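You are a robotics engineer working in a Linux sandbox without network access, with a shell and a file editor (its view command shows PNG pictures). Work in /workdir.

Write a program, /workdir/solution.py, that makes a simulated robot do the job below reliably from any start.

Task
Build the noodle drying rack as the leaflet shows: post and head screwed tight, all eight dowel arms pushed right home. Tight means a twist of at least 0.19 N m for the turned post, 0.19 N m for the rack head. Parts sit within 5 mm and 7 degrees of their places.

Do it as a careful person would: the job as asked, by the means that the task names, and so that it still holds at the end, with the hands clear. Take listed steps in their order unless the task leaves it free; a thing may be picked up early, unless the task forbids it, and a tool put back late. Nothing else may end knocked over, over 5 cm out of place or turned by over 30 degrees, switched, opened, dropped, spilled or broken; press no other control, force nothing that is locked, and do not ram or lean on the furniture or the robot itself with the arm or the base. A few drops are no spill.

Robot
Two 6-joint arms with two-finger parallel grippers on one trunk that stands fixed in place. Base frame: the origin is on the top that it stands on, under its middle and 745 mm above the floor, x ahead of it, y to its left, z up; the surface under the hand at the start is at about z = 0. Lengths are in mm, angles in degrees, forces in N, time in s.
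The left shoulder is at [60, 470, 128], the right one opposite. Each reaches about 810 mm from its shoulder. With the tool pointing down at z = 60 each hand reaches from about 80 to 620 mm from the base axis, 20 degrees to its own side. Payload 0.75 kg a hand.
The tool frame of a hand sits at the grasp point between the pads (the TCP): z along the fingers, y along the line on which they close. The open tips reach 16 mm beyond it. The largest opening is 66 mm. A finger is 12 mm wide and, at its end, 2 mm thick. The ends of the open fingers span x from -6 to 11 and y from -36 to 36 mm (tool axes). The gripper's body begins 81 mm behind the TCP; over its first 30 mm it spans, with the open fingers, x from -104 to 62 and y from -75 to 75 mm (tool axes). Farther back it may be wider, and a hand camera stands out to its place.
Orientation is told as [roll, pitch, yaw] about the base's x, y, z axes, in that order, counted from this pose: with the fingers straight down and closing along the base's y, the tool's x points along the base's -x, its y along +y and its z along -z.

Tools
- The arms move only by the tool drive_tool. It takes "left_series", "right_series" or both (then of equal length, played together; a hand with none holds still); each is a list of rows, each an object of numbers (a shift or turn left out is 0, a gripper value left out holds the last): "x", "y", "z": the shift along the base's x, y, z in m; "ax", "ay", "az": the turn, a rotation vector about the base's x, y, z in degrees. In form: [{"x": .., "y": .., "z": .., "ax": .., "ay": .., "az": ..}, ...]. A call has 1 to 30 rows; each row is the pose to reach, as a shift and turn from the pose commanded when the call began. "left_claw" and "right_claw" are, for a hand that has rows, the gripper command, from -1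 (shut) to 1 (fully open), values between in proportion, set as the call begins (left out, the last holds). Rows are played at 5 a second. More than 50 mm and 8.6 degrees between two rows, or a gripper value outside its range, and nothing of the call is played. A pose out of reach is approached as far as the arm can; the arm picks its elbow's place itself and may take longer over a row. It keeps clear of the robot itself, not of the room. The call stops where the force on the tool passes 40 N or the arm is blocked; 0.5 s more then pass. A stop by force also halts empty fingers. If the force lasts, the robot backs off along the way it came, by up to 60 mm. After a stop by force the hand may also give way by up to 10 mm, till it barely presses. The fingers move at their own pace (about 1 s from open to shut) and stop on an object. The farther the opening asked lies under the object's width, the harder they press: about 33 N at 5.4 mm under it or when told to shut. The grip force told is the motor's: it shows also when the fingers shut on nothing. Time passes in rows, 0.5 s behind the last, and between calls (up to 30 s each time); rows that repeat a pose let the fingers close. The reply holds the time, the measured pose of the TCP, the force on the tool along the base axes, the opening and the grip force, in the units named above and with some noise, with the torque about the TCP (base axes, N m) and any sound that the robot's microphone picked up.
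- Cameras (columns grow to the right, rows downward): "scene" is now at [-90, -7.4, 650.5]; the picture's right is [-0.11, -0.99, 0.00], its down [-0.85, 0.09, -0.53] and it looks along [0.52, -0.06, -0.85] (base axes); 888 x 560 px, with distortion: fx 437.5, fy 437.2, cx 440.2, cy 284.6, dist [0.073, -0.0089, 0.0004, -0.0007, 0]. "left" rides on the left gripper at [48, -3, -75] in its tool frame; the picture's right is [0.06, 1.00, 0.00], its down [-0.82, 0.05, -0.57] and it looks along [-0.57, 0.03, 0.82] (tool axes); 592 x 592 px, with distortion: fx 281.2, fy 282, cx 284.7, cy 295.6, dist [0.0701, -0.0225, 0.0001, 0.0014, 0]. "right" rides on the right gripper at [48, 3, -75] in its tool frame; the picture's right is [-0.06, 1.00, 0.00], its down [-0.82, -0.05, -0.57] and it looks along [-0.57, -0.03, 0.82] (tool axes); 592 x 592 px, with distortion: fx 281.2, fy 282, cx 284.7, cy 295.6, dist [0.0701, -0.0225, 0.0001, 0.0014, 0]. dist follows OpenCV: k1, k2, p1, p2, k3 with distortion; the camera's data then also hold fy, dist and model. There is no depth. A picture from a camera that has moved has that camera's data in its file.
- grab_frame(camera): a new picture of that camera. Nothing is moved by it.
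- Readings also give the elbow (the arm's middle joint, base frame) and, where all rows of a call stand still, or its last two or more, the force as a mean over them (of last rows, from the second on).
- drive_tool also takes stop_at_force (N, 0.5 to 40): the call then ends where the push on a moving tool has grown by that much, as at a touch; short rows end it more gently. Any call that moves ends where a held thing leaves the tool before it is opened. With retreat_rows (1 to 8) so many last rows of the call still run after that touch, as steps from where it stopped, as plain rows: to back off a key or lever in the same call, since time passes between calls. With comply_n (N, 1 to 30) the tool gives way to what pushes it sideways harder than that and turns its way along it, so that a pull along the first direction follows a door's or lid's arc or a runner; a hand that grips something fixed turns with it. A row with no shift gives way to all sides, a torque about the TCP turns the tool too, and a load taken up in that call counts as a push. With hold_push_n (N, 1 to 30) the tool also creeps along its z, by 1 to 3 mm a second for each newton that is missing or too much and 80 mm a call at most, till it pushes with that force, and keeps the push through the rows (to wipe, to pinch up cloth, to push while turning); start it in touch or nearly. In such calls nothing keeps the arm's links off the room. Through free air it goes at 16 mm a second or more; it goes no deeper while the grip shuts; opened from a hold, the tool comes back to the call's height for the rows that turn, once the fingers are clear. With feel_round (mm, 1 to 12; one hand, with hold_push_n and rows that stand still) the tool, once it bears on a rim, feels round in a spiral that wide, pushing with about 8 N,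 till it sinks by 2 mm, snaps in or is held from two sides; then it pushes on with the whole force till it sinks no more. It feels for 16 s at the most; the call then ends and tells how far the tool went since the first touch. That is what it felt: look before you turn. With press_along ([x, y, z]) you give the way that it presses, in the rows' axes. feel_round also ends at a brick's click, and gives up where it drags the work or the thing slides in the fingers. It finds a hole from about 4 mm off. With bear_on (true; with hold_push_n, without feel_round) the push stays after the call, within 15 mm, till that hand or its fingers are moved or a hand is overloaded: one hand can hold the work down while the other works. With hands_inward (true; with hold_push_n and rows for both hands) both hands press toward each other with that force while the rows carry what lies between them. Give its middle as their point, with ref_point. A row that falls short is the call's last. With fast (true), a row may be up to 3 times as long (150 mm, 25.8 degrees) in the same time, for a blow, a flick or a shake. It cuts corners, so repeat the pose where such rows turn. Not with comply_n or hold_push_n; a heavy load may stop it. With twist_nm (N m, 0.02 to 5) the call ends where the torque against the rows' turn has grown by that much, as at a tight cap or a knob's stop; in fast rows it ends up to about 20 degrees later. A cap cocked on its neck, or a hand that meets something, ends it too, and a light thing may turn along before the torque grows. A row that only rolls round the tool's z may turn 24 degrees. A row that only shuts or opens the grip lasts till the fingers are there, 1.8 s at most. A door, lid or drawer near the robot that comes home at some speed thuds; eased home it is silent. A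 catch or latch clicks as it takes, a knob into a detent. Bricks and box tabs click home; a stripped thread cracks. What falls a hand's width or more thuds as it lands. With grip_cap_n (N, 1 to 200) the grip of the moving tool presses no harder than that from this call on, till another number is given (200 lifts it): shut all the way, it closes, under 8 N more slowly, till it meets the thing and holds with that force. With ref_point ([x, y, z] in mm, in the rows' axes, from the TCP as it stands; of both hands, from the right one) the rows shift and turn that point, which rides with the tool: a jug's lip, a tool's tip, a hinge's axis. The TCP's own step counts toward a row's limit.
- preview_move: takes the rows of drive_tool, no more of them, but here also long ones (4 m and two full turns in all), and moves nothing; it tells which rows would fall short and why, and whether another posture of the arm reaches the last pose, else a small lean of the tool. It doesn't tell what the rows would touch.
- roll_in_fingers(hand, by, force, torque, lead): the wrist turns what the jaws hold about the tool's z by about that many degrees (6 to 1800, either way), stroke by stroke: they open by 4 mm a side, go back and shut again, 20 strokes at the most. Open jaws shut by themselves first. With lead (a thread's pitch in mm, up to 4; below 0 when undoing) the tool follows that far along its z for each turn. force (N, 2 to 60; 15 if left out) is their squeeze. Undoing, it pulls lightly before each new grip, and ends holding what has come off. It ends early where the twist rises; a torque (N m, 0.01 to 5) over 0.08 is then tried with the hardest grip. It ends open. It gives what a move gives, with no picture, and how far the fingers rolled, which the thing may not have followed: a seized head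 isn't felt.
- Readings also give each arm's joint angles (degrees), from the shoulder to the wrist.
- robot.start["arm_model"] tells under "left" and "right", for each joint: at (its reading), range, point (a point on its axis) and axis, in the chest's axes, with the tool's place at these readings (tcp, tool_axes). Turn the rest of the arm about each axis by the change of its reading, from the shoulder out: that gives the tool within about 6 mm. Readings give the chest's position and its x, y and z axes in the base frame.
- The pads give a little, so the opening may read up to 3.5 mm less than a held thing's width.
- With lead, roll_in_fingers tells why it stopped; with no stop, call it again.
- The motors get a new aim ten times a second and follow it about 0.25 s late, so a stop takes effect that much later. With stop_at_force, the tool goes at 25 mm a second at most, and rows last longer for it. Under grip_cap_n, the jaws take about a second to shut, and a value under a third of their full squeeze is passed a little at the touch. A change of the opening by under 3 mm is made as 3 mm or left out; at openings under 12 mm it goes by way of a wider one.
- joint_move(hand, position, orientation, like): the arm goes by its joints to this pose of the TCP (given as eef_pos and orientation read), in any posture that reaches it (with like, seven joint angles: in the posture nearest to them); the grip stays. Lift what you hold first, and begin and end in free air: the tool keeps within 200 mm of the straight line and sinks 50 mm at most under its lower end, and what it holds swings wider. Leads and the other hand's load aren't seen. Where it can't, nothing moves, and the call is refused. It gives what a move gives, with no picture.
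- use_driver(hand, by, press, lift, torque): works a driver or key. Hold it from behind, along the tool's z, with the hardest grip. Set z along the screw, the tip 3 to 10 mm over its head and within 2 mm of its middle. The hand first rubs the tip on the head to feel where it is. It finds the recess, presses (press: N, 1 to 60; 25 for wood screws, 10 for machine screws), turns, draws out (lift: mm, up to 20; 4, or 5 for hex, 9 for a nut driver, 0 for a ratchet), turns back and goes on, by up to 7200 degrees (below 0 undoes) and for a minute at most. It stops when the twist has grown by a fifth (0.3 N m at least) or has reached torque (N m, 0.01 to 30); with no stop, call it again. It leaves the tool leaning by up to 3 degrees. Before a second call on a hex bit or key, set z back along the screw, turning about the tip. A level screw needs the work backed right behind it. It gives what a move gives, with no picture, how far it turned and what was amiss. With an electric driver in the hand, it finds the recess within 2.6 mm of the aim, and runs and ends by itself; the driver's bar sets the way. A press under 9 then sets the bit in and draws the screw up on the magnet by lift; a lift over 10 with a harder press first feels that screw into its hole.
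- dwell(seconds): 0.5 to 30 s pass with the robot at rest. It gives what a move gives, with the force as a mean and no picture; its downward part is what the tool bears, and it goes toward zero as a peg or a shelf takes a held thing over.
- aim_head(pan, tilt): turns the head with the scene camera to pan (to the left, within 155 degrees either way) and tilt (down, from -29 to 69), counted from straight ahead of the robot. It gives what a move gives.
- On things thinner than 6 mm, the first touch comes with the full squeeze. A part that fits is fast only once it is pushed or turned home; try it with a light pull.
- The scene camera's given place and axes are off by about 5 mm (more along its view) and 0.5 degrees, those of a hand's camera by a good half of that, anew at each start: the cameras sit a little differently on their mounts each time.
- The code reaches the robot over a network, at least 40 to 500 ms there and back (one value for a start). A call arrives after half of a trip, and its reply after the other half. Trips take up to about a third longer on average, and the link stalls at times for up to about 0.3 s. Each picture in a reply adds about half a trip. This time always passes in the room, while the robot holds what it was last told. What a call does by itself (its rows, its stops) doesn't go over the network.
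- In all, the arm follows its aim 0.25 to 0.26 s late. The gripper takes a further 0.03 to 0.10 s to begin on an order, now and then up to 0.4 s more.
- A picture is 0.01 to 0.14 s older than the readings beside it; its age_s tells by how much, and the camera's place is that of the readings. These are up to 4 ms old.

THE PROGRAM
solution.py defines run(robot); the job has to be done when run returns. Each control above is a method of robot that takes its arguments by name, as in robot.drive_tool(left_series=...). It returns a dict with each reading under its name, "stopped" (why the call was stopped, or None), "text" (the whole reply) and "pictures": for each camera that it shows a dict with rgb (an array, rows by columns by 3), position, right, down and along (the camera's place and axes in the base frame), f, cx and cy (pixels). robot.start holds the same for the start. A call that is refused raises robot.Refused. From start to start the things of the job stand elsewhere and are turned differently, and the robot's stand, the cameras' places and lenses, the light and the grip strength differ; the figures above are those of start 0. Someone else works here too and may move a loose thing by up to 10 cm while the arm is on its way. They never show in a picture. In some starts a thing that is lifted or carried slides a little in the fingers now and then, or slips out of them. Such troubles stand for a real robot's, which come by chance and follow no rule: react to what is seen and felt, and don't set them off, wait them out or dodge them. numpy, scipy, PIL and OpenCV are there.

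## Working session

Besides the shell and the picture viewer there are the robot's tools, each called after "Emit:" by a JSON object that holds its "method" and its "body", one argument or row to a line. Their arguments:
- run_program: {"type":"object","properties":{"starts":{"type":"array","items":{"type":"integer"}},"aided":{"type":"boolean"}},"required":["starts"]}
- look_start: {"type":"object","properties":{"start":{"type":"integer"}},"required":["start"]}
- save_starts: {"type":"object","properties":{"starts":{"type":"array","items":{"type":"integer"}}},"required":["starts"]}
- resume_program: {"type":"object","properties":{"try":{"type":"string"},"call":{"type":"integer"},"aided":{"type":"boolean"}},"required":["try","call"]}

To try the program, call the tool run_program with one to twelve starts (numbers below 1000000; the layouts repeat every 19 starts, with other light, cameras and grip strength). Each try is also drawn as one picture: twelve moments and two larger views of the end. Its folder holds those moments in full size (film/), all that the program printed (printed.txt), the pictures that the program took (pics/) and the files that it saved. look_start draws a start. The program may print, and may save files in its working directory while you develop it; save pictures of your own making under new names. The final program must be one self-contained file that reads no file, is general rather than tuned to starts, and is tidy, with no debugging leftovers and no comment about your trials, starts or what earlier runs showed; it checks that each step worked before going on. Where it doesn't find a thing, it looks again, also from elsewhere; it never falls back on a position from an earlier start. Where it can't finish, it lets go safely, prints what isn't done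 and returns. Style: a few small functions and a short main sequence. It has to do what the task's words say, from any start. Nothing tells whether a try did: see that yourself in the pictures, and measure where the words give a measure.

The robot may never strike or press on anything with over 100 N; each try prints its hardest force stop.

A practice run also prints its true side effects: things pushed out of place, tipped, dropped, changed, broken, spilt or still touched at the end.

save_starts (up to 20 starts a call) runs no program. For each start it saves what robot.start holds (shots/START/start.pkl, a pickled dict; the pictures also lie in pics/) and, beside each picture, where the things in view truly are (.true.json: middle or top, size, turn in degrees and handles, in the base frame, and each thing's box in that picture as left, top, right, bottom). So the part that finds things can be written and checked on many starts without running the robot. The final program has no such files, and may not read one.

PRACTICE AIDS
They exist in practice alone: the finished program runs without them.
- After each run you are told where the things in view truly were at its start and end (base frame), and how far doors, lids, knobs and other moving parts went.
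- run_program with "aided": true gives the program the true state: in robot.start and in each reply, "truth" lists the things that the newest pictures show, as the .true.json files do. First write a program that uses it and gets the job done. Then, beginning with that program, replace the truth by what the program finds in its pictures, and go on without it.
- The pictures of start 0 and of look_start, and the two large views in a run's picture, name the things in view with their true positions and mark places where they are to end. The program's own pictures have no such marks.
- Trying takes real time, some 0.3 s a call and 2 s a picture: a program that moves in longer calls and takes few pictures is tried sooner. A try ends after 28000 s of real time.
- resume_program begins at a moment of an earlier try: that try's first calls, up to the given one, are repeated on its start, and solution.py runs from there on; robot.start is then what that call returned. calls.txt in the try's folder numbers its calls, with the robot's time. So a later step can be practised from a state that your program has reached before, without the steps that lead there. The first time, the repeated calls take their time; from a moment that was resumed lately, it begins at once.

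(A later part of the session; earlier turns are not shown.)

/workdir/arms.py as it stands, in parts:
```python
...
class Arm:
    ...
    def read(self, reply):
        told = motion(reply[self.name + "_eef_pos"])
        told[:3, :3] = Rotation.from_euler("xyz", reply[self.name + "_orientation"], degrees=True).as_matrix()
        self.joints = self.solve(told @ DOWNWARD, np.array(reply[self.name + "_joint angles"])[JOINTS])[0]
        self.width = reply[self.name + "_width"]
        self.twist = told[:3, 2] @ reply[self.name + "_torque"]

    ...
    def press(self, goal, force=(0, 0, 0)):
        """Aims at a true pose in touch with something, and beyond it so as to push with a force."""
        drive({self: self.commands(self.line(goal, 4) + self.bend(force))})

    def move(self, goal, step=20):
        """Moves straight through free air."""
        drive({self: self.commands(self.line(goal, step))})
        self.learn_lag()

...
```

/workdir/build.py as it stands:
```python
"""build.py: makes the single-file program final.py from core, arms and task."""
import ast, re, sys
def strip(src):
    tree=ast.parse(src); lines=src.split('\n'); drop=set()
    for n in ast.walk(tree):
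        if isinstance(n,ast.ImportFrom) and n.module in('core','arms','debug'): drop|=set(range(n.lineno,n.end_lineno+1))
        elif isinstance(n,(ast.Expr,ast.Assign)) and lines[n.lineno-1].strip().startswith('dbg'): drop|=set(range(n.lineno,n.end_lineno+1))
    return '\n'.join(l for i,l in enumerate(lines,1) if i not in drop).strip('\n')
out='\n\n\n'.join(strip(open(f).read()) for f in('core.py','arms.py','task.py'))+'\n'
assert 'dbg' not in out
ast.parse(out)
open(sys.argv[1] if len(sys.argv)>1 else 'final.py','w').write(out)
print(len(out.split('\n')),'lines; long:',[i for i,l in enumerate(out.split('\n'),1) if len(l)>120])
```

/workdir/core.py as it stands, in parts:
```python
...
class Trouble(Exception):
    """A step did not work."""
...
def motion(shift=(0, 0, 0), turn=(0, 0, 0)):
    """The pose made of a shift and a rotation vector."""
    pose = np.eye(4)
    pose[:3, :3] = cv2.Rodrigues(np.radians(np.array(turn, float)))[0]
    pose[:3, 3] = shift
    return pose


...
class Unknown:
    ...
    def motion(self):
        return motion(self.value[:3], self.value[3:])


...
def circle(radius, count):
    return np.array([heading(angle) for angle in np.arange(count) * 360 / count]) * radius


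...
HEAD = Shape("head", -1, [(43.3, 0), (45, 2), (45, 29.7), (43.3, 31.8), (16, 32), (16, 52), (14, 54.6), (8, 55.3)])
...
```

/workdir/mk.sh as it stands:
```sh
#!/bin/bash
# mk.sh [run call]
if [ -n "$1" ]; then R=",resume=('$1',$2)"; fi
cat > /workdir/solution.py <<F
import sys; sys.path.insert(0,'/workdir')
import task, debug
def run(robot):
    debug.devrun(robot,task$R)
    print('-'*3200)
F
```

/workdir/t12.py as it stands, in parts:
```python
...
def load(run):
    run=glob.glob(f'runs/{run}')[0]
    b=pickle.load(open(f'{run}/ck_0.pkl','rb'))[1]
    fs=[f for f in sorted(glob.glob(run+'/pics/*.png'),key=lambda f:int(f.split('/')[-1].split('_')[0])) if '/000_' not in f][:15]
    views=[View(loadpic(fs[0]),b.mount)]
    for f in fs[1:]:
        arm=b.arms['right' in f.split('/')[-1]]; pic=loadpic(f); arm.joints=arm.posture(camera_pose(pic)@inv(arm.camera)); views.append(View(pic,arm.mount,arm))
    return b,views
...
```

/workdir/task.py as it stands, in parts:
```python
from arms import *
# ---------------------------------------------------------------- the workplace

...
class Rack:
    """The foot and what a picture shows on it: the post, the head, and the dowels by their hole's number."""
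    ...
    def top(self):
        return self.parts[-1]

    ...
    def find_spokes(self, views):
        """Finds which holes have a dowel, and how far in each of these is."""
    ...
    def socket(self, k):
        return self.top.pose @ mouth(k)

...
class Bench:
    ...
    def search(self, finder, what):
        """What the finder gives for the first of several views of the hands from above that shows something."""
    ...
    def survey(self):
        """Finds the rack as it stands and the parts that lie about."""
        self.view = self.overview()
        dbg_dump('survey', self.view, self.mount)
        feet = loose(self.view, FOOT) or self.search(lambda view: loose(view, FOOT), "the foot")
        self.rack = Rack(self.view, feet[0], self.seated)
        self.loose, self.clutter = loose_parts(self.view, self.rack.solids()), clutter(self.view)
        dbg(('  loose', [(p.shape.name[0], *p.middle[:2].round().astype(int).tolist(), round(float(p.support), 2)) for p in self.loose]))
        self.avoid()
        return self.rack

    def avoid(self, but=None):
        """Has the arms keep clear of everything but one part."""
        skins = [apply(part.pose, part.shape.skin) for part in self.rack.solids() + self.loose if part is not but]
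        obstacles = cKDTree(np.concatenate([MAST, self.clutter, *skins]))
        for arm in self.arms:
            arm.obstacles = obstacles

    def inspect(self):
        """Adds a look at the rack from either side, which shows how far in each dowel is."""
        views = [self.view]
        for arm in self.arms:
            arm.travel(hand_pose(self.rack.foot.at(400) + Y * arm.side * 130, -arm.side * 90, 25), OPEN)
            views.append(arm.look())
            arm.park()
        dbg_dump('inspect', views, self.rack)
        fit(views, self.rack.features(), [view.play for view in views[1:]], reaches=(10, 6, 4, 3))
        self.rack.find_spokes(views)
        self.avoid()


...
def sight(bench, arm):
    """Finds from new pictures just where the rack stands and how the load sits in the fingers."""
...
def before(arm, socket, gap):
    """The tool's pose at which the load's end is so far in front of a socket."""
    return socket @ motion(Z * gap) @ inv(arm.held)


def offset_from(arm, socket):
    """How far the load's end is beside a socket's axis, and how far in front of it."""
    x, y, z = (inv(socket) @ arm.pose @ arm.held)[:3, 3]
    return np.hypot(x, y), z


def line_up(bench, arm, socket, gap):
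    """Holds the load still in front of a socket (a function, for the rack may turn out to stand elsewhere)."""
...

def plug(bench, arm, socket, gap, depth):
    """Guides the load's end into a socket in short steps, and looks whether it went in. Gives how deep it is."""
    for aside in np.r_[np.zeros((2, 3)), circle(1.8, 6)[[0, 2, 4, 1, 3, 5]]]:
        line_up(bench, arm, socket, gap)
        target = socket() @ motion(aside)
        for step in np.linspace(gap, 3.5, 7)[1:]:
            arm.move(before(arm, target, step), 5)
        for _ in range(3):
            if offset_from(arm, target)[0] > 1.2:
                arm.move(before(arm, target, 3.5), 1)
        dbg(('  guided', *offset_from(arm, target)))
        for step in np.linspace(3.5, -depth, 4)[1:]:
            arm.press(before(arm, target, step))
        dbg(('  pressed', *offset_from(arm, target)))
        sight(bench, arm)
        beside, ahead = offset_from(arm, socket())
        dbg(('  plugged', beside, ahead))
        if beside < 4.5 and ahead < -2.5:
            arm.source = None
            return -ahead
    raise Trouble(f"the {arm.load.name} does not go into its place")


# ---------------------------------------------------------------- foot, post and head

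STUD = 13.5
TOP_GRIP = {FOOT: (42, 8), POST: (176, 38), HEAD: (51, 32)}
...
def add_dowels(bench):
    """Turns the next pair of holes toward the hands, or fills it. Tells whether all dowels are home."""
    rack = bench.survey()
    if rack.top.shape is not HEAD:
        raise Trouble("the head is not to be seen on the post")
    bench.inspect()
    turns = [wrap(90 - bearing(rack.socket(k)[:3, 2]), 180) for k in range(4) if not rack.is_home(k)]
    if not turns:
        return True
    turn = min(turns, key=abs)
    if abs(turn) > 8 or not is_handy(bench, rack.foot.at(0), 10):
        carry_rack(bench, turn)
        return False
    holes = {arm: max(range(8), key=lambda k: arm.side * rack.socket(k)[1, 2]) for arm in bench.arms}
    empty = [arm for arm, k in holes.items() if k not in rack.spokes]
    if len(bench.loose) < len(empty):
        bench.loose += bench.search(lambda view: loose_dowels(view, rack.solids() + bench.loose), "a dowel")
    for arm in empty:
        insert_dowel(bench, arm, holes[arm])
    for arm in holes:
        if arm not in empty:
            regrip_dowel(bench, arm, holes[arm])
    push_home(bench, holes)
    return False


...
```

```bash
cd /workdir && grep -n -B4 -A2 "^Trouble: the dowel" runs/037_start7/printed.txt | cut -c1-210 | grep -v "== step\|merit" | head -70; grep -n "T noodle" runs/037_start7/printed.txt | tail -12
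```

```text
210-[466]   guided 0.59 3.37
211-[469]   pressed 1.35 -11.22
212-[471]     guesses [100.  82.  82.  83.  80.  99. 100.  84.  17.  22.  28.]
213-[471]   sight right [-1.3 -0.1  0.7] [ 0.2 -0.7 -0.1] [ 0.3  0.9 -0.2  0.1 -0.1 -0.1] 0.84 0.14 rack 0.49 0.85 [226.7  20.2 201.5] origin [226.8 -14.2 217.2]
214:Trouble: the dowel does not sit in the right hand as it should
215-[472]      T dowel arm [231, 117, 214] yaw -94 tilt 15 [203, 225] r 98.2 az 86
216-[472]      T dowel arm [225, -89, 217] yaw 91 tilt 11 [208, 225] r 108.0 az -90
--
237-[526]   guided 0.83 3.0
238-[529]   pressed 2.6 -9.33
239-[531]     guesses [101.  90.  88.  80.  93. 102. 102.  90.  16.  23.  33.]
240-[531]   sight right [-1.7 -0.2  0.3] [ 0.1 -1.4 -0.1] [ 0.4  0.8 -0.2  0.1 -0.1 -0.1] 0.83 0.19 rack 0.76 0.89 [228.   23.  201.5] origin [227.9 -15.7 217.1]
241:Trouble: the dowel does not sit in the right hand as it should
242-[532]      T noodle rack foot [226, 22, 20] yaw 75 tilt 0 [0, 40] 
243-[532]      T dowel arm [231, 120, 214] yaw -94 tilt 15 [203, 225] r 98.1 az 87
--
359-[764]   inspected [(46, 1.1), (91, 0.9), (-134, 0.9)]
361-[764]   grasp right dowel 12.0 [ 369.9 -129.3   27.1] z [ 0.3  3.4 -9.4] x [-0.8 -9.4 -3.4]
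362-[767]   hover right dowel 0.0 0.54 [ 372.4 -101.9   19.9] [ 0.2 -0.1 -0.2] pitch -0.13
363:Trouble: the dowel is not where it was
365-[773]   rack [229.9  25.1  -0.1] 0.77 0.53 0.82 [229.8  25.1  25.9] [229.5  25.2 201.4]
--
368-[783]   inspected [(46, 1.1), (91, 0.8), (-134, 0.9)]
370-[783]   grasp right dowel 6.0 [ 369.9 -132.2   25.6] z [ 0.5  7.1 -7.1] x [-0.5 -7.1 -7.1]
371-[786]   hover right dowel 0.0 0.56 [ 372.4 -101.9   19.9] [ 0.1 -0.1 -0.1] pitch -0.1
372:Trouble: the dowel is not where it was
374-[792]   rack [229.9  25.1  -0.1] 0.77 0.53 0.82 [229.8  25.1  25.9] [229.5  25.2 201.4]
--
391-[832]   guided 1.13 3.88
392-[835]   pressed 1.23 -11.76
393-[837]     guesses [89. 73. 71. 60. 85. 88. 89. 89. 65. 23. 26.]
394-[837]   sight right [-13.4   0.1   0.4] [ 0.1 -7.3 -0.1] [-0.3  0.9  0.5  0.1 -0.  -0.1] 0.75 0.15 rack 0.81 0.87 [227.8  68.9 201.3] origin [231.6  -8.5 231. ]
395:Trouble: the dowel does not sit in the right hand as it should
396-[838]      T noodle rack foot [226, 68, 20] yaw 31 tilt 0 [0, 40] 
397-[838]      T dowel arm [223, 166, 214] yaw -88 tilt 45 [202, 227] r 98.0 az 92
--
473-[981]   inspected [(0, 1.1), (45, 0.7), (90, 0.5)]
475-[981]   grasp right dowel 3.0 [ 368.9 -133.7   27.1] z [-4.4  3.8 -8.1] x [-2.4 -9.2 -3. ]
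476-[984]   hover right dowel 0.0 0.57 [ 366.5 -105.3   20.6] [-0.4  0.3  0.6] pitch 0.25
477:Trouble: the dowel is not where it was
479-[990]   rack [225.6  23.   -0.1] 0.71 0.49 0.77 [225.5  22.8  25.9] [225.   22.9 201.4]
--
482-[1000]   inspected [(-1, 0.9), (44, 0.7), (89, -0.2)]
484-[1000]   grasp right dowel 7.8 [253.4 -87.6  27.4] z [-1.6  7.  -7. ] x [-8.6 -4.5 -2.5]
485-[1003]   hover right dowel 0.02 0.16 [273.6 -69.8  17. ] [ 3.1 -6.1 -3.1] pitch -1.21
486:Trouble: the dowel is not where it was
488-[1009]   rack [225.7  23.   -0.1] 0.7 0.51 0.78 [225.6  22.8  25.9] [225.   22.9 201.4]
--
502-[1042]      T dowel arm [227, -77, 213] yaw 94 tilt 15 [201, 226] r 98.1 az -88
503-[1042]      T dowel arm [224, -143, 219] yaw -91 tilt 16 [205, 233] r 164.0 az -90
504-[1044]     guesses [79. 62. 49. 60. 52. 60. 79. 51. 19. 23. 19.]
505-[1044]   sight right [-7.1 -0.1  0.2] [ 0.3 -4.7 -0.1] [ 0.1  1.   0.2  0.1 -0.1 -0.1] 0.6 0.19 rack 0.78 0.79 [225.3  22.8 201.2] origin [226.9 -67.2 225.8]
506:Trouble: the dowel does not sit in the right hand as it should
507-[1045]      T dowel arm [221, -209, 266] yaw -90 tilt 18 [244, 289] r 230.0 az -90
--
554-[1136]   hover right dowel 0.99 [ 149.3 -296.1   21. ] [ 0.3 -0.1  0.4] pitch -0.75
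555-[1138]   hover right dowel 0.97 [ 149.3 -296.    20.5] [ 0.   0.1 -0.4] pitch -0.62
556-[1141]   closed in [-0.4 -0.2 -0.3]
557-[1144]   ! stopped in row 4 (right hand): the held thing left the tool; the commanded pose is now the measured one
558:Trouble: the dowel slipped out of the right hand
560-[1154]   rack [228.2  22.5  -0.1] 0.66 0.5 0.75 [228.1  22.5  25.9] [228.1  22.7 201.4]
38:[120]      T noodle rack foot [218, 24, 20] yaw 68 tilt 0 [0, 40] 
51:[139]      T noodle rack foot [214, 30, 20] yaw 68 tilt 0 [0, 40] 
99:[220]      T noodle rack foot [213, 32, 20] yaw 67 tilt 0 [0, 40] 
126:[286]      T noodle rack foot [210, 33, 20] yaw 72 tilt 0 [0, 40] 
165:[384]      T noodle rack foot [195, 42, 20] yaw 58 tilt 0 [0, 40] 
179:[402]      T noodle rack foot [225, 19, 20] yaw 75 tilt 0 [0, 40] 
242:[532]      T noodle rack foot [226, 22, 20] yaw 75 tilt 0 [0, 40] 
295:[645]      T noodle rack foot [227, 23, 20] yaw 30 tilt 0 [0, 40] 
396:[838]      T noodle rack foot [226, 68, 20] yaw 31 tilt 0 [0, 40] 
421:[879]      T noodle rack foot [223, 22, 20] yaw -15 tilt 0 [0, 40] 
523:[1087]      T noodle rack foot [226, 21, 20] yaw -59 tilt 0 [0, 40] 
621:[1287]      T noodle rack foot [223, 22, 20] yaw -105 tilt 0 [0, 40] 
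```

```bash
cd /workdir && cat > ed.py <<'E'
def edit(f,pairs):
    s=open(f).read()
    for a,b in pairs:
        assert s.count(a)==1,(f,s.count(a),a)
        s=s.replace(a,b)
    open(f,'w').write(s)
def swap(f,start,end,new):
    s=open(f).read(); i=s.index(start); j=s.index(end,i+1) if end else len(s)
    open(f,'w').write(s[:i]+new+s[j:])
E
python - <<'E'
from ed import *
edit('task.py',[
('''        self.rack = Rack(self.view, feet[0], self.seated)
''','''        self.rack = Rack(self.view, feet[0], self.seated)
        if self.rack.top.shape is HEAD and HEAD in self.seated:
            self.inspect()
'''),
('''        self.rack.find_spokes(views)
        self.avoid()
''','''        self.rack.find_spokes(views)
'''),
('''    bench.inspect()
''',''),
])
swap('task.py','def plug(','# ------','''def plug(bench, arm, socket, gap, depth):
    """Guides the load's end into a socket in short steps, and looks whether it went in. Gives how deep it is."""
    line_up(bench, arm, socket, gap)
    arm.way_out.append(arm.pose)
    for aside in np.r_[np.zeros((2, 3)), circle(1.8, 6)[[0, 2, 4, 1, 3, 5]]]:
        line_up(bench, arm, socket, 16)
        target = socket() @ motion(aside)
        for step in (12, 9, 6, 3.5):
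            arm.move(before(arm, target, step), 5)
        for _ in range(3):
            if offset_from(arm, target)[0] > 1:
                arm.move(before(arm, target, 3.5), 1)
        dbg(('  guided', *offset_from(arm, target)))
        for step in np.linspace(3.5, -depth, 4)[1:]:
            arm.press(before(arm, target, step))
        dbg(('  pressed', *offset_from(arm, target)))
        sight(bench, arm)
        beside, ahead = offset_from(arm, socket())
        dbg(('  plugged', beside, ahead))
        if beside < 4.5 and ahead < -2.5:
            arm.source, arm.way_out = None, arm.way_out[:-1]
            return -ahead
    raise Trouble(f"the {arm.load.name} does not go into its place")


''')
E
./mk.sh; python build.py; cat > sumr.py <<'E'
import re,glob,sys,collections
for f in sorted(glob.glob(f'runs/{sys.argv[1]}_*/printed.txt'),key=lambda f:int(re.search(r'start(\d+)',f)[1])):
    L=open(f).read().split('\n'); kind=None; out=''; tr=[]; n=0
    for l in L:
        w=l.split(); m=re.match(r'\[(\d+)\]',l); n=m[1] if m else n
        if len(w)>3 and w[1]=='grasp': kind=w[3]
        if len(w)>3 and w[1]=='plugged': out+=kind[0].upper() if float(w[2])<4.5 and float(w[3])<-2.5 else kind[0]
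        if l.startswith('Trouble'): tr.append(f'{n}:'+re.sub(r'a move was stopped: stopped in row \d+ | \(the readings.*|; the comm.*|the ','',l[9:]))
    st=[l for l in L if l.startswith('== step')][-1].split(); pl=[l for l in L if 'plays' in l]
    print(f.split('/')[1],[l for l in L if l.startswith(('BUILT','Not done'))],'t',st[6],'cpu',st[8],'cal',len(pl),out,'push',sum(' push 8' in l for l in L),'strokes',sum(' stroke ' in l for l in L))
    for t in tr[:int(sys.argv[2]) if len(sys.argv)>2 else 8]: print('     ',t)
    if len(tr)>8: print('      ...',len(tr))
E
```

```text
1434 lines; long: []
```

Emit:
{"method": "run_program", "body": {
  "starts": [3,8,10,13,14,16,17,18],
  "aided": true
}}

```text
start 3: the program ran to its end; ended at 1466 s after 836 calls; force stops 0; side effects: none; picture: runs/038_start3/film.png
truly, at the start (base frame, mm): noodle rack foot middle [194.0, 15.0, 20.0], turned 15.0 degrees; dowel arm middle [145.0, 308.0, 20.0], turned -14.0 degrees; dowel arm middle [134.0, 266.0, 20.0], turned -14.0 degrees; dowel arm middle [124.0, 225.0, 20.0], turned -14.0 degrees; dowel arm middle [113.0, 181.0, 20.0], turned -14.0 degrees; dowel arm middle [82.0, -186.0, 20.0], turned 16.0 degrees; dowel arm middle [94.0, -227.0, 20.0], turned 16.0 degrees; dowel arm middle [106.0, -269.0, 20.0], turned 16.0 degrees; dowel arm middle [119.0, -310.0, 20.0], turned 16.0 degrees; turned post middle [364.0, 432.0, 23.0], turned 45.0 degrees; rack head middle [283.0, -248.0, 28.0], turned 159.0 degrees; dowel rest middle [100.0, -249.0, 10.0], turned -74.0 degrees; rack leaflet middle [490.0, -400.0, 133.0], turned -88.0 degrees; dowel rest middle [129.0, 245.0, 10.0], turned -104.0 degrees
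truly, at the end (base frame, mm): noodle rack foot middle [227.0, 15.0, 20.0], turned -106.0 degrees; dowel arm middle [223.0, 113.0, 214.0], turned 92.0 degrees; dowel arm middle [293.0, 88.0, 214.0], turned 48.0 degrees; dowel arm middle [325.0, 19.0, 214.0], turned -177.0 degrees; dowel arm middle [300.0, -51.0, 214.0], turned 138.0 degrees; dowel arm middle [152.0, 80.0, 214.0], turned -41.0 degrees; dowel arm middle [128.0, 9.0, 214.0], turned 4.0 degrees; dowel arm middle [161.0, -59.0, 214.0], turned 49.0 degrees; dowel arm middle [233.0, -83.0, 214.0], turned -87.0 degrees; turned post middle [227.0, 15.0, 121.0], turned -36.0 degrees; rack head middle [227.0, 15.0, 229.0], turned 48.0 degrees; fine semolina bag middle [515.0, 520.0, 85.0], turned -80.0 degrees; rack leaflet middle [490.0, -400.0, 133.0], turned -88.0 degrees
----------------------------------------------------------------------------------------------------------------------------------------------------------------------------------------------------------------------------------------------------------------------------------------------------------------------------------------------------------------------------------------------------------------------------------------------------------------------------------------------------------------------------------------------------------------------------------------------------------------------------------------------------------------------------------------------------------------------------------------------------------------------------------------------------------------------------------------------------------------------------------------------------------------------------------------------------------------------------------------------------------------------------------------------------------------------------------------------------------------------------------------------------------------------------------------------------------------------------------------------------------------------------------------------------------------------------------------------------------------------------------------------------------------------------------------------------------------------------------------------------------------------------------------------------------------------------------------------------------------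-----------------------------------------------------------------------------------------------------------------------------------------------------------------------------------------------------------------------------------------------------------------------------------------------------------------------------------------------------------------------------------------------------------------------------------------------------------------------------------------------------------------------------------------------------------------------------------------------------------------------------------------------------------------------------------------------------------------------------------------------------------------------------------------------------------------------------------------------------------------------------------------------------------------------------------------------------------------------------------

start 8: the program ran to its end; ended at 1237 s after 838 calls; force stops 0; side effects: none; picture: runs/038_start8/film.png
truly, at the start (base frame, mm): noodle rack foot middle [264.0, 54.0, 20.0], turned 150.0 degrees; dowel arm middle [268.0, 397.0, 20.0], turned -11.0 degrees; dowel arm middle [260.0, 355.0, 20.0], turned -11.0 degrees; dowel arm middle [251.0, 313.0, 20.0], turned -11.0 degrees; dowel arm middle [243.0, 269.0, 20.0], turned -11.0 degrees; dowel arm middle [192.0, -161.0, 20.0], turned 8.0 degrees; dowel arm middle [198.0, -204.0, 20.0], turned 8.0 degrees; dowel arm middle [204.0, -247.0, 20.0], turned 8.0 degrees; dowel arm middle [209.0, -289.0, 20.0], turned 8.0 degrees; turned post middle [472.0, 385.0, 23.0], turned 119.0 degrees; rack head middle [454.0, -244.0, 28.0], turned 172.0 degrees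; dowel rest middle [201.0, -226.0, 10.0], turned -82.0 degrees; dowel rest middle [255.0, 333.0, 10.0], turned -101.0 degrees; rack leaflet middle [639.0, -366.0, 133.0], turned -88.0 degrees
truly, at the end (base frame, mm): noodle rack foot middle [265.0, 52.0, 20.0], turned 10.0 degrees; dowel arm middle [264.0, 151.0, 214.0], turned -89.0 degrees; dowel arm middle [334.0, 123.0, 214.0], turned -134.0 degrees; dowel arm middle [363.0, 54.0, 214.0], turned -179.0 degrees; dowel arm middle [337.0, -15.0, 214.0], turned 137.0 degrees; dowel arm middle [194.0, 121.0, 214.0], turned -44.0 degrees; dowel arm middle [166.0, 50.0, 214.0], turned 2.0 degrees; dowel arm middle [197.0, -19.0, 214.0], turned 47.0 degrees; dowel arm middle [268.0, -46.0, 214.0], turned -88.0 degrees; turned post middle [265.0, 52.0, 121.0], turned -57.0 degrees; rack head middle [265.0, 52.0, 229.0], turned 46.0 degrees; dowel rest middle [256.0, 336.0, 10.0], turned -101.0 degrees
-----------------------------------------------------------------------------------------------------------------------------------------------------------------------------------------------------------------------------------------------------------------------------------------------------------------------------------------------------------------------------------------------------------------------------------------------------------------------------------------------------------------------------------------------------------------------------------------------------------------------------------------------------------------------------------------------------------------------------------------------------------------------------------------------------------------------------------------------------------------------------------------------------------------------------------------------------------------------------------------------------------------------------------------------------------------------------------------------------------------------------------------------------------------------------------------------------------------------------------------------------------------------------------------------------------------------------------------------------------------------------------------------------------------------------------------------------------------------------------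----------------------------------------------------------------------------------------------------------------------------------------------------------------------------------------------------------------------------------------------------------------------------------------------------------------------------------------------------------------------------------------------------------------------------------------------------------------------------------------------------------------------------------------------------------------------------------------------------------------------------------------------------------------------------------------------------------------------------------------------------------------------------------------------------------------------------------------------------------------------------------------------------------------------------------------------------------------------------------------------------------------------------------------------------------------------------------------------------------------

start 10: the program ran to its end; ended at 1663 s after 905 calls; force stops 1, the hardest at 47 N; side effects: none; picture: runs/038_start10/film.png
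truly, at the start (base frame, mm): noodle rack foot middle [176.0, 18.0, 20.0], turned -106.0 degrees; dowel arm middle [176.0, 314.0, 20.0], turned -34.0 degrees; dowel arm middle [151.0, 278.0, 20.0], turned -34.0 degrees; dowel arm middle [127.0, 243.0, 20.0], turned -34.0 degrees; dowel arm middle [102.0, 206.0, 20.0], turned -34.0 degrees; dowel arm middle [146.0, -163.0, 20.0], turned 0.0 degrees; dowel arm middle [146.0, -206.0, 20.0], turned 0.0 degrees; dowel arm middle [146.0, -249.0, 20.0], turned 0.0 degrees; dowel arm middle [146.0, -292.0, 20.0], turned 0.0 degrees; turned post middle [412.0, 241.0, 23.0], turned -171.0 degrees; rack head middle [284.0, -320.0, 28.0], turned 179.0 degrees; rack leaflet middle [481.0, -423.0, 133.0], turned -91.0 degrees; dowel rest middle [146.0, -228.0, 10.0], turned -90.0 degrees; dowel rest middle [139.0, 260.0, 10.0], turned -124.0 degrees
truly, at the end (base frame, mm): noodle rack foot middle [259.0, 39.0, 20.0], turned 53.0 degrees; dowel arm middle [260.0, 138.0, 214.0], turned -91.0 degrees; dowel arm middle [190.0, 110.0, 214.0], turned -46.0 degrees; dowel arm middle [160.0, 39.0, 214.0], turned 0.0 degrees; dowel arm middle [188.0, -29.0, 214.0], turned 44.0 degrees; dowel arm middle [328.0, 110.0, 214.0], turned 45.0 degrees; dowel arm middle [357.0, 39.0, 214.0], turned 180.0 degrees; dowel arm middle [329.0, -29.0, 214.0], turned 136.0 degrees; dowel arm middle [259.0, -59.0, 214.0], turned -90.0 degrees; turned post middle [259.0, 39.0, 121.0], turned -142.0 degrees; rack head middle [259.0, 39.0, 229.0], turned 0.0 degrees; rack leaflet middle [481.0, -423.0, 133.0], turned -91.0 degrees; fine semolina bag middle [515.0, 520.0, 85.0], turned -80.0 degrees
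------------------------------------------------------------------------------------------------------------------------------------------------------------------------------------------------------------------------------------------------------------------------------------------------------------------------------------------------------------------------------------------------------------------------------------------------------------------------------------------------------------------------------------------------------------------------------------------------------------------------------------------------------------------------------------------------------------------------------------------------------------------------------------------------------------------------------------------------------------------------------------------------------------------------------------------------------------------------------------------------------------------------------------------------------------------------------------------------------------------------------------------------------------------------------------------------------------------------------------------------------------------------------------------------------------------------------------------------------------------------------------------------------------------------------------------------------------------------------------------------------------------------------------------------------------------------------------------------------------------------------------------------------------------------------------------------------------------------------------------------------------------------------------------------------------------------------------------------------------------------------------------------------------------------------------------------------------------------------------------------------------------------------------------------------------------------------------------------------------------------------------------------------------------------------------------------------------------------------------------------------------------------------------------------------------------------------------------------------------------------------------------------------------------------------------------------------------------------------------------------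---------------------------------------------------------------------------------------------------

start 13: the program ran to its end; ended at 1168 s after 771 calls; force stops 0; side effects: none; picture: runs/038_start13/film.png
truly, at the start (base frame, mm): noodle rack foot middle [276.0, -54.0, 20.0], turned 167.0 degrees; dowel arm middle [275.0, 274.0, 20.0], turned 4.0 degrees; dowel arm middle [279.0, 231.0, 20.0], turned 4.0 degrees; dowel arm middle [282.0, 188.0, 20.0], turned 4.0 degrees; dowel arm middle [285.0, 143.0, 20.0], turned 4.0 degrees; dowel arm middle [278.0, -255.0, 20.0], turned 18.0 degrees; dowel arm middle [291.0, -295.0, 20.0], turned 18.0 degrees; dowel arm middle [305.0, -336.0, 20.0], turned 18.0 degrees; dowel arm middle [318.0, -377.0, 20.0], turned 18.0 degrees; turned post middle [307.0, 332.0, 23.0], turned -27.0 degrees; rack head middle [447.0, -243.0, 28.0], turned -173.0 degrees; dowel rest middle [280.0, 209.0, 10.0], turned -86.0 degrees; dowel rest middle [298.0, -317.0, 10.0], turned -72.0 degrees
truly, at the end (base frame, mm): noodle rack foot middle [278.0, -55.0, 20.0], turned -75.0 degrees; dowel arm middle [282.0, 43.0, 214.0], turned -92.0 degrees; dowel arm middle [211.0, 17.0, 214.0], turned -47.0 degrees; dowel arm middle [179.0, -52.0, 214.0], turned -1.0 degrees; dowel arm middle [206.0, -123.0, 214.0], turned 44.0 degrees; dowel arm middle [349.0, 13.0, 214.0], turned -136.0 degrees; dowel arm middle [377.0, -58.0, 214.0], turned 179.0 degrees; dowel arm middle [345.0, -127.0, 214.0], turned 133.0 degrees; dowel arm middle [275.0, -154.0, 214.0], turned 88.0 degrees; turned post middle [278.0, -55.0, 121.0], turned -164.0 degrees; rack head middle [278.0, -55.0, 229.0], turned -47.0 degrees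; dowel rest middle [298.0, -317.0, 10.0], turned -72.0 degrees
--------------------------------------------------------------------------------------------------------------------------------------------------------------------------------------------------------------------------------------------------------------------------------------------------------------------------------------------------------------------------------------------------------------------------------------------------------------------------------------------------------------------------------------------------------------------------------------------------------------------------------------------------------------------------------------------------------------------------------------------------------------------------------------------------------------------------------------------------------------------------------------------------------------------------------------------------------------------------------------------------------------------------------------------------------------------------------------------------------------------------------------------------------------------------------------------------------------------------------------------------------------------------------------------------------------------------------------------------------------------------------------------------------------------------------------------------------------------------------------------------------------------------------------------------------------------------------------------------------------------------------------------------------------------------------------------------------------------------------------------------------------------------------------------------------------------------------------------------------------------------------------------------------------------------------------------------------------------------------------------------------------------------------------------------------------------------------------------------------------------------------------------------------------------------------------------------------------------------------------------------------------------------------------------------------------------------------------------------------------------------------------------------------------------------------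-------------------------------------------------------------------------------------------------------------------------------------------------------------------

start 14: the program ran to its end; ended at 1424 s after 896 calls; force stops 0; side effects: none; picture: runs/038_start14/film.png
truly, at the start (base frame, mm): noodle rack foot middle [210.0, -21.0, 20.0], turned 13.0 degrees; dowel arm middle [166.0, 298.0, 20.0], turned 7.0 degrees; dowel arm middle [171.0, 255.0, 20.0], turned 7.0 degrees; dowel arm middle [176.0, 212.0, 20.0], turned 7.0 degrees; dowel arm middle [181.0, 168.0, 20.0], turned 7.0 degrees; dowel arm middle [131.0, -228.0, 20.0], turned 25.0 degrees; dowel arm middle [150.0, -266.0, 20.0], turned 25.0 degrees; dowel arm middle [168.0, -305.0, 20.0], turned 25.0 degrees; dowel arm middle [187.0, -344.0, 20.0], turned 25.0 degrees; turned post middle [374.0, 352.0, 23.0], turned 55.0 degrees; rack head middle [328.0, -265.0, 28.0], turned -179.0 degrees; rack leaflet middle [486.0, -410.0, 133.0], turned -90.0 degrees; dowel rest middle [160.0, -287.0, 10.0], turned -65.0 degrees; dowel rest middle [173.0, 233.0, 10.0], turned -83.0 degrees
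truly, at the end (base frame, mm): noodle rack foot middle [218.0, -22.0, 20.0], turned -164.0 degrees; dowel arm middle [225.0, 76.0, 214.0], turned 86.0 degrees; dowel arm middle [293.0, 41.0, 214.0], turned -141.0 degrees; dowel arm middle [316.0, -30.0, 214.0], turned 175.0 degrees; dowel arm middle [280.0, -98.0, 214.0], turned 129.0 degrees; dowel arm middle [154.0, 53.0, 214.0], turned -50.0 degrees; dowel arm middle [120.0, -14.0, 214.0], turned -4.0 degrees; dowel arm middle [142.0, -85.0, 214.0], turned -140.0 degrees; dowel arm middle [211.0, -120.0, 214.0], turned -93.0 degrees; turned post middle [218.0, -22.0, 121.0], turned -132.0 degrees; rack head middle [218.0, -22.0, 229.0], turned 41.0 degrees; fine semolina bag middle [515.0, 520.0, 85.0], turned -80.0 degrees; rack leaflet middle [486.0, -410.0, 133.0], turned -90.0 degrees; dowel rest middle [159.0, -288.0, 10.0], turned -64.0 degrees
--------------------------------------------------------------------------------------------------------------------------------------------------------------------------------------------------------------------------------------------------------------------------------------------------------------------------------------------------------------------------------------------------------------------------------------------------------------------------------------------------------------------------------------------------------------------------------------------------------------------------------------------------------------------------------------------------------------------------------------------------------------------------------------------------------------------------------------------------------------------------------------------------------------------------------------------------------------------------------------------------------------------------------------------------------------------------------------------------------------------------------------------------------------------------------------------------------------------------------------------------------------------------------------------------------------------------------------------------------------------------------------------------------------------------------------------------------------------------------------------------------------------------------------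-------------------------------------------------------------------------------------------------------------------------------------------------------------------------------------------------------------------------------------------------------------------------------------------------------------------------------------------------------------------------------------------------------------------------------------------------------------------------------------------------------------------------------------------------------------------------------------------------------------------------------------------------------------------------------------------------------------------------------------------------------------------------------------------------------------------------------------------------------------------------------------------------------------------------------------------------------------------------------------------------------------------------------------------------------------

start 16: the program ran to its end; ended at 1197 s after 789 calls; force stops 0; side effects: none; picture: runs/038_start16/film.png
truly, at the start (base frame, mm): noodle rack foot middle [209.0, 18.0, 20.0], turned 96.0 degrees; dowel arm middle [193.0, 320.0, 20.0], turned 14.0 degrees; dowel arm middle [204.0, 279.0, 20.0], turned 14.0 degrees; dowel arm middle [214.0, 237.0, 20.0], turned 14.0 degrees; dowel arm middle [225.0, 193.0, 20.0], turned 14.0 degrees; dowel arm middle [238.0, -149.0, 20.0], turned -6.0 degrees; dowel arm middle [233.0, -191.0, 20.0], turned -6.0 degrees; dowel arm middle [228.0, -234.0, 20.0], turned -6.0 degrees; dowel arm middle [224.0, -277.0, 20.0], turned -6.0 degrees; turned post middle [385.0, 442.0, 23.0], turned -150.0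 degrees; rack head middle [382.0, -185.0, 28.0], turned 174.0 degrees; dowel rest middle [231.0, -214.0, 10.0], turned -96.0 degrees; dowel rest middle [209.0, 257.0, 10.0], turned -76.0 degrees; rack leaflet middle [636.0, -265.0, 133.0], turned -89.0 degrees
truly, at the end (base frame, mm): noodle rack foot middle [208.0, 25.0, 20.0], turned -147.0 degrees; dowel arm middle [209.0, 123.0, 214.0], turned 89.0 degrees; dowel arm middle [139.0, 95.0, 214.0], turned -46.0 degrees; dowel arm middle [109.0, 26.0, 214.0], turned 0.0 degrees; dowel arm middle [139.0, -46.0, 214.0], turned 46.0 degrees; dowel arm middle [277.0, 96.0, 214.0], turned -134.0 degrees; dowel arm middle [306.0, 25.0, 214.0], turned 180.0 degrees; dowel arm middle [277.0, -45.0, 214.0], turned 135.0 degrees; dowel arm middle [207.0, -73.0, 214.0], turned 89.0 degrees; turned post middle [208.0, 25.0, 121.0], turned -172.0 degrees; rack head middle [208.0, 25.0, 229.0], turned -45.0 degrees
------------------------------------------------------------------------------------------------------------------------------------------------------------------------------------------------------------------------------------------------------------------------------------------------------------------------------------------------------------------------------------------------------------------------------------------------------------------------------------------------------------------------------------------------------------------------------------------------------------------------------------------------------------------------------------------------------------------------------------------------------------------------------------------------------------------------------------------------------------------------------------------------------------------------------------------------------------------------------------------------------------------------------------------------------------------------------------------------------------------------------------------------------------------------------------------------------------------------------------------------------------------------------------------------------------------------------------------------------------------------------------------------------------------------------------------------------------------------------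---------------------------------------------------------------------------------------------------------------------------------------------------------------------------------------------------------------------------------------------------------------------------------------------------------------------------------------------------------------------------------------------------------------------------------------------------------------------------------------------------------------------------------------------------------------------------------------------------------------------------------------------------------------------------------------------------------------------------------------------------------------------------------------------------------------------------------------------------------------------------------------------------------------------------------------------------------------------------------------------------------------------------------------------------------------------------------------------------------------------

start 17: the program ran to its end; ended at 1416 s after 878 calls; force stops 0; side effects: none; picture: runs/038_start17/film.png
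truly, at the start (base frame, mm): noodle rack foot middle [227.0, 17.0, 20.0], turned 7.0 degrees; dowel arm middle [71.0, 302.0, 20.0], turned -2.0 degrees; dowel arm middle [69.0, 259.0, 20.0], turned -2.0 degrees; dowel arm middle [68.0, 216.0, 20.0], turned -2.0 degrees; dowel arm middle [66.0, 171.0, 20.0], turned -2.0 degrees; dowel arm middle [169.0, -196.0, 20.0], turned -27.0 degrees; dowel arm middle [150.0, -234.0, 20.0], turned -27.0 degrees; dowel arm middle [131.0, -273.0, 20.0], turned -27.0 degrees; dowel arm middle [111.0, -311.0, 20.0], turned -27.0 degrees; turned post middle [292.0, 390.0, 23.0], turned 95.0 degrees; rack head middle [308.0, -240.0, 28.0], turned -180.0 degrees; rack leaflet middle [486.0, -385.0, 133.0], turned -91.0 degrees; dowel rest middle [140.0, -254.0, 10.0], turned -117.0 degrees; dowel rest middle [69.0, 237.0, 10.0], turned -92.0 degrees
truly, at the end (base frame, mm): noodle rack foot middle [227.0, 18.0, 20.0], turned 117.0 degrees; dowel arm middle [232.0, 116.0, 214.0], turned -92.0 degrees; dowel arm middle [161.0, 91.0, 214.0], turned -47.0 degrees; dowel arm middle [129.0, 22.0, 214.0], turned -2.0 degrees; dowel arm middle [155.0, -49.0, 214.0], turned 43.0 degrees; dowel arm middle [299.0, 86.0, 214.0], turned 44.0 degrees; dowel arm middle [326.0, 16.0, 214.0], turned -1.0 degrees; dowel arm middle [296.0, -53.0, 214.0], turned -45.0 degrees; dowel arm middle [224.0, -80.0, 214.0], turned 88.0 degrees; turned post middle [227.0, 18.0, 121.0], turned 166.0 degrees; rack head middle [227.0, 18.0, 229.0], turned -47.0 degrees; fine semolina bag middle [515.0, 520.0, 85.0], turned -80.0 degrees; rack leaflet middle [486.0, -385.0, 133.0], turned -91.0 degrees
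------------------------------------------------------------------------------------------------------------------------------------------------------------------------------------------------------------------------------------------------------------------------------------------------------------------------------------------------------------------------------------------------------------------------------------------------------------------------------------------------------------------------------------------------------------------------------------------------------------------------------------------------------------------------------------------------------------------------------------------------------------------------------------------------------------------------------------------------------------------------------------------------------------------------------------------------------------------------------------------------------------------------------------------------------------------------------------------------------------------------------------------------------------------------------------------------------------------------------------------------------------------------------------------------------------------------------------------------------------------------------------------------------------------------------------------------------------------------------------------------------------------------------------------------------------------------------------------------------------------------------------------------------------------------------------------------------------------------------------------------------------------------------------------------------------------------------------------------------------------------------------------------------------------------------------------------------------------------------------------------------------------------------------------------------------------------------------------------------------------------------------------------------------------------------------------------------------------------------------------------------------------------------------------------------------------------------------------------------------------------------------------------------------------------------------------------------------------------------------------------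---------------------------------------------------------------------------------------------------

start 18: the program ran to its end; ended at 1307 s after 777 calls; force stops 0; side effects: none; picture: runs/038_start18/film.png
truly, at the start (base frame, mm): noodle rack foot middle [281.0, -12.0, 20.0], turned 150.0 degrees; dowel arm middle [128.0, 322.0, 20.0], turned 10.0 degrees; dowel arm middle [135.0, 280.0, 20.0], turned 10.0 degrees; dowel arm middle [142.0, 237.0, 20.0], turned 10.0 degrees; dowel arm middle [150.0, 193.0, 20.0], turned 10.0 degrees; dowel arm middle [213.0, -244.0, 20.0], turned 38.0 degrees; dowel arm middle [239.0, -278.0, 20.0], turned 38.0 degrees; dowel arm middle [266.0, -312.0, 20.0], turned 38.0 degrees; dowel arm middle [292.0, -346.0, 20.0], turned 38.0 degrees; turned post middle [522.0, 341.0, 23.0], turned -114.0 degrees; rack head middle [418.0, -258.0, 28.0], turned -179.0 degrees; dowel rest middle [253.0, -296.0, 10.0], turned -52.0 degrees; dowel rest middle [139.0, 257.0, 10.0], turned -80.0 degrees; rack leaflet middle [588.0, -407.0, 133.0], turned -90.0 degrees
truly, at the end (base frame, mm): noodle rack foot middle [260.0, -42.0, 20.0], turned -89.0 degrees; dowel arm middle [262.0, 56.0, 214.0], turned 89.0 degrees; dowel arm middle [191.0, 28.0, 214.0], turned -46.0 degrees; dowel arm middle [161.0, -39.0, 214.0], turned -2.0 degrees; dowel arm middle [189.0, -111.0, 214.0], turned 44.0 degrees; dowel arm middle [330.0, 27.0, 214.0], turned -136.0 degrees; dowel arm middle [358.0, -42.0, 214.0], turned -180.0 degrees; dowel arm middle [329.0, -111.0, 214.0], turned 135.0 degrees; dowel arm middle [260.0, -140.0, 214.0], turned 90.0 degrees; turned post middle [260.0, -42.0, 121.0], turned -153.0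 degrees; rack head middle [260.0, -42.0, 229.0], turned -46.0 degrees; dowel rest middle [249.0, -291.0, 10.0], turned -52.0 degrees; fine semolina bag middle [615.0, 520.0, 85.0], turned -80.0 degrees; rack leaflet middle [588.0, -407.0, 133.0], turned -90.0 degrees
-------------------------------------------------------------------------------------------------------------------------------------------------------------------------------------------------------------------------------------------------------------------------------------------------------------------------------------------------------------------------------------------------------------------------------------------------------------------------------------------------------------------------------------------------------------------------------------------------------------------------------------------------------------------------------------------------------------------------------------------------------------------------------------------------------------------------------------------------------------------------------------------------------------------------------------------------------------------------------------------------------------------------------------------------------------------------------------------------------------------------------------------------------------------------------------------------------------------------------------------------------------------------------------------------------------------------------------------------------------------------------------------------------------------------------------------------------------------------------------------------------------------------------------------------------------------------------------------------------------------------------------------------------------------------------------------------------------------------------------------------------------------------------------------------------------------------------------------------------------------------------------------------------------------------------------------------------------------------------------------------------------------------------------------------------------------------------------------------------------------------------------------------------------------------------------------------------------------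--------------------------------------------------------------------------------------------------------------------------------------------------------------------------------------------------------------------------------------------------------------------------------------------------------------------------------------------------------------------------------
```

```bash
cd /workdir; r=$(ls runs | tail -1 | cut -c1-3); python sumr.py $r
```

```text
038_start3 ['BUILT'] t 1429.4 cpu 107 cal 1 pPHDDDDdDDDdD push 4 strokes 14
038_start8 ['BUILT'] t 1204.5 cpu 108 cal 1 pPHdddDDDDDdDDD push 4 strokes 14
038_start10 ['BUILT'] t 1625.0 cpu 108 cal 1 PHDDDdDDDDD push 4 strokes 14
      377:dowel slipped out of right hand
      412:(right hand): force on tool passed its limit at 47 N
038_start13 ['BUILT'] t 1136.2 cpu 96 cal 1 PHDDDDDDDD push 4 strokes 14
038_start14 ['BUILT'] t 1389.5 cpu 115 cal 1 PHDdDdDDDDdDDD push 5 strokes 14
038_start16 ['BUILT'] t 1164.3 cpu 100 cal 1 PHDDdDDDDDdD push 4 strokes 14
038_start17 ['BUILT'] t 1382.4 cpu 109 cal 1 PHDDDDDDdDdD push 4 strokes 14
      369:dowel does not sit in right hand as it should
038_start18 ['BUILT'] t 1271.5 cpu 98 cal 1 PHDDDdDDDDD push 4 strokes 14
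```

```bash
cd /workdir; ls runs | tail -3; n=$(grep -n "47 N" runs/038_start10/printed.txt | head -1| cut -d: -f1); sed -n "$((n-24)),$((n+16))p" runs/038_start10/printed.txt | grep -v "guesses" | cut -c1-200; echo; grep -n -B9 -A3 "^Trouble" runs/038_start17/printed.txt | cut -c1-200
```

```text
038_start18
038_start3
038_start8
[365]   hover right dowel 0.93 0.94 [ 144.7 -166.2   19.6] [ 0.1 -0.1 -0.4] pitch 0.0
[365]   grasp right dowel 12.0 [ 117.1 -166.    26.7] z [ 3.4 -0.  -9.4] x [-9.4  0.  -3.4]
[366]      T dowel arm [255, 137, 217] yaw -89 tilt 16 [209, 225] r 98.0 az 91
[369]   hover right dowel 0.92 [ 144.5 -166.1   21. ] [-0.2  0.1  1.4] pitch -0.05
[371]   hover right dowel 0.9 [ 143.9 -166.1   20.9] [-0.5 -0.  -0.1] pitch -0.26
[374]   closed in [0.9 0.2 0.4]
[377]   ! stopped in row 5 (right hand): the held thing left the tool; the commanded pose is now the measured one
Trouble: the dowel slipped out of the right hand
== step 4 call 386 t 742.1 cpu 54
[387]   rack [255.1  35.7  -0. ] 0.91 0.62 0.88 [255.   35.7  26. ] [255.6  35.7 201.5]
[387]     spokes [255.5  35.6 201.5] [(90, 0.66, 0.9)]
[388]      T dowel arm [256, 137, 214] yaw -89 tilt 15 [203, 225] r 98.0 az 91
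[388]      T dowel arm [125, -163, 20] yaw 0 tilt 15 [12, 27] 
[388]      T dowel arm [146, -205, 20] yaw 0 tilt 12 [13, 27] 
[388]      T dowel arm [146, -248, 20] yaw 0 tilt 12 [13, 27] 
[388]      T dowel arm [146, -291, 20] yaw 0 tilt 12 [13, 27] 
[397]     spokes [255.4  35.7 201.7] [(90, 0.7, 0.5)]
[397]   loose [('d', 152, 277, 1.0), ('d', 127, 242, 1.0), ('d', 176, 313, 1.0), ('d', 123, -166, 1.0), ('d', 144, -208, 0.92), ('d', 143, -294, 0.88), ('d', 144, -251, 0.87)]
[397]     merit right [ 122.7 -165.9   19.9] 12.0
[397]   grasp right dowel 12.0 [  95.1 -165.6   27. ] z [ 3.4 -0.  -9.4] x [-9.4  0.1 -3.4]
[400]   hover right dowel 0.98 1.0 [ 123.2 -165.8   20.4] [0.5 0.1 0.5] pitch -0.32
[400]   grasp right dowel 12.0 [  95.7 -165.6   27.6] z [ 3.4 -0.  -9.4] x [-9.4  0.1 -3.4]
[405]   hover right dowel 0.94 [ 122.6 -166.    21.5] [-0.7 -0.2  1.1] pitch -0.27
[407]   hover right dowel 0.95 [ 122.7 -166.1   21.3] [ 0.2 -0.1 -0.2] pitch -0.23
[412]   ! stopped in row 1 (right hand): the force on the tool passed its limit at 47 N (the readings are from after the stop); the commanded pose is now the me
Trouble: a move was stopped: stopped in row 1 (right hand): the force on the tool passed its limit at 47 N (the readings are from after the stop); the commanded pose is now the measured one
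== step 4 call 417 t 804.8 cpu 56
[418]   rack [255.   35.8  -0. ] 0.91 0.59 0.88 [255.   35.7  26. ] [255.5  35.7 201.5]
[418]     spokes [255.5  35.6 201.5] [(90, 0.66, 0.8)]
[419]      T dowel arm [126, -161, 20] yaw 0 tilt 15 [12, 27] 
[419]      T dowel arm [147, -203, 20] yaw 0 tilt 12 [13, 27] 
[419]      T dowel arm [147, -246, 20] yaw 0 tilt 13 [13, 27] 
[419]      T dowel arm [147, -289, 20] yaw 0 tilt 13 [13, 27] 
[428]     spokes [255.3  35.7 201.7] [(90, 0.69, 0.5)]
[428]   loose [('d', 152, 277, 1.0), ('d', 127, 242, 1.0), ('d', 176, 313, 1.0), ('d', 124, -164, 1.0), ('d', 144, -206, 0.94), ('d', 145, -293, 0.89), ('d', 146, -250, 0.89)]
[428]     merit right [ 124.4 -164.4   19.9] 8.0
[428]   grasp right dowel 8.0 [ 152.  -164.7   27. ] z [-3.4  0.  -9.4] x [ 9.4 -0.1 -3.4]
[431]   hover right dowel 0.94 1.0 [ 124.  -164.3   20.1] [-0.4  0.   0.2] pitch 0.45
[431]   grasp right dowel 8.0 [ 151.5 -164.6   27.4] z [-3.3  0.  -9.4] x [ 9.4 -0.1 -3.3]
[432]      T dowel rest [147, -226, 10] yaw -90 tilt 0 [0, 20] 
[436]   hover right dowel 0.98 [ 124.8 -164.5   21.6] [ 0.8 -0.2  1.6] pitch 0.93

140-[348]   grasp right dowel 12.0 [ 192.6 -211.1   27.1] z [-3.1  1.6 -9.4] x [ 8.4 -4.3 -3.4]
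141-[351]   hover right dowel 0.9 0.88 [ 165.7 -197.5   19.9] [-2.3  1.1 -0.1] pitch 0.17
142-[351]   grasp right dowel 12.0 [ 190.3 -210.1   26.9] z [-3.1  1.6 -9.4] x [ 8.4 -4.3 -3.4]
143-[352]      T dowel arm [225, 121, 218] yaw -89 tilt 12 [210, 226] r 98.0 az 91
144-[355]   hover right dowel 0.93 [ 166.2 -197.7   20.7] [ 0.5 -0.2  0.7] pitch 0.04
145-[357]   hover right dowel 0.88 [ 166.2 -198.    21. ] [ 0.  -0.2  0.3] pitch -0.08
146-[360]   closed in [-0.7 -0.4 -0.4]
147-[369]     guesses [75. 76. 42. 77. 47. 55. 73. 78. 35. 34. 33.]
148-[369]   sight right [3.1 0.9 1. ] [0.3 2.4 0.4] [ 0.6 -0.3  0.1 -0.  -0.1  0.1] 0.47 0.04 rack 0.72 0.89 [225.3  21.3 201.6] origin [228.7 -69.9 214.2]
149:Trouble: the dowel does not sit in the right hand as it should
150-[370]      T dowel arm [226, 121, 214] yaw -89 tilt 15 [203, 225] r 98.0 az 91
151-[370]      T dowel arm [232, -143, 213] yaw -88 tilt 17 [195, 231] r 166.1 az -88
152-== step 4 call 386 t 661.6 cpu 55
```

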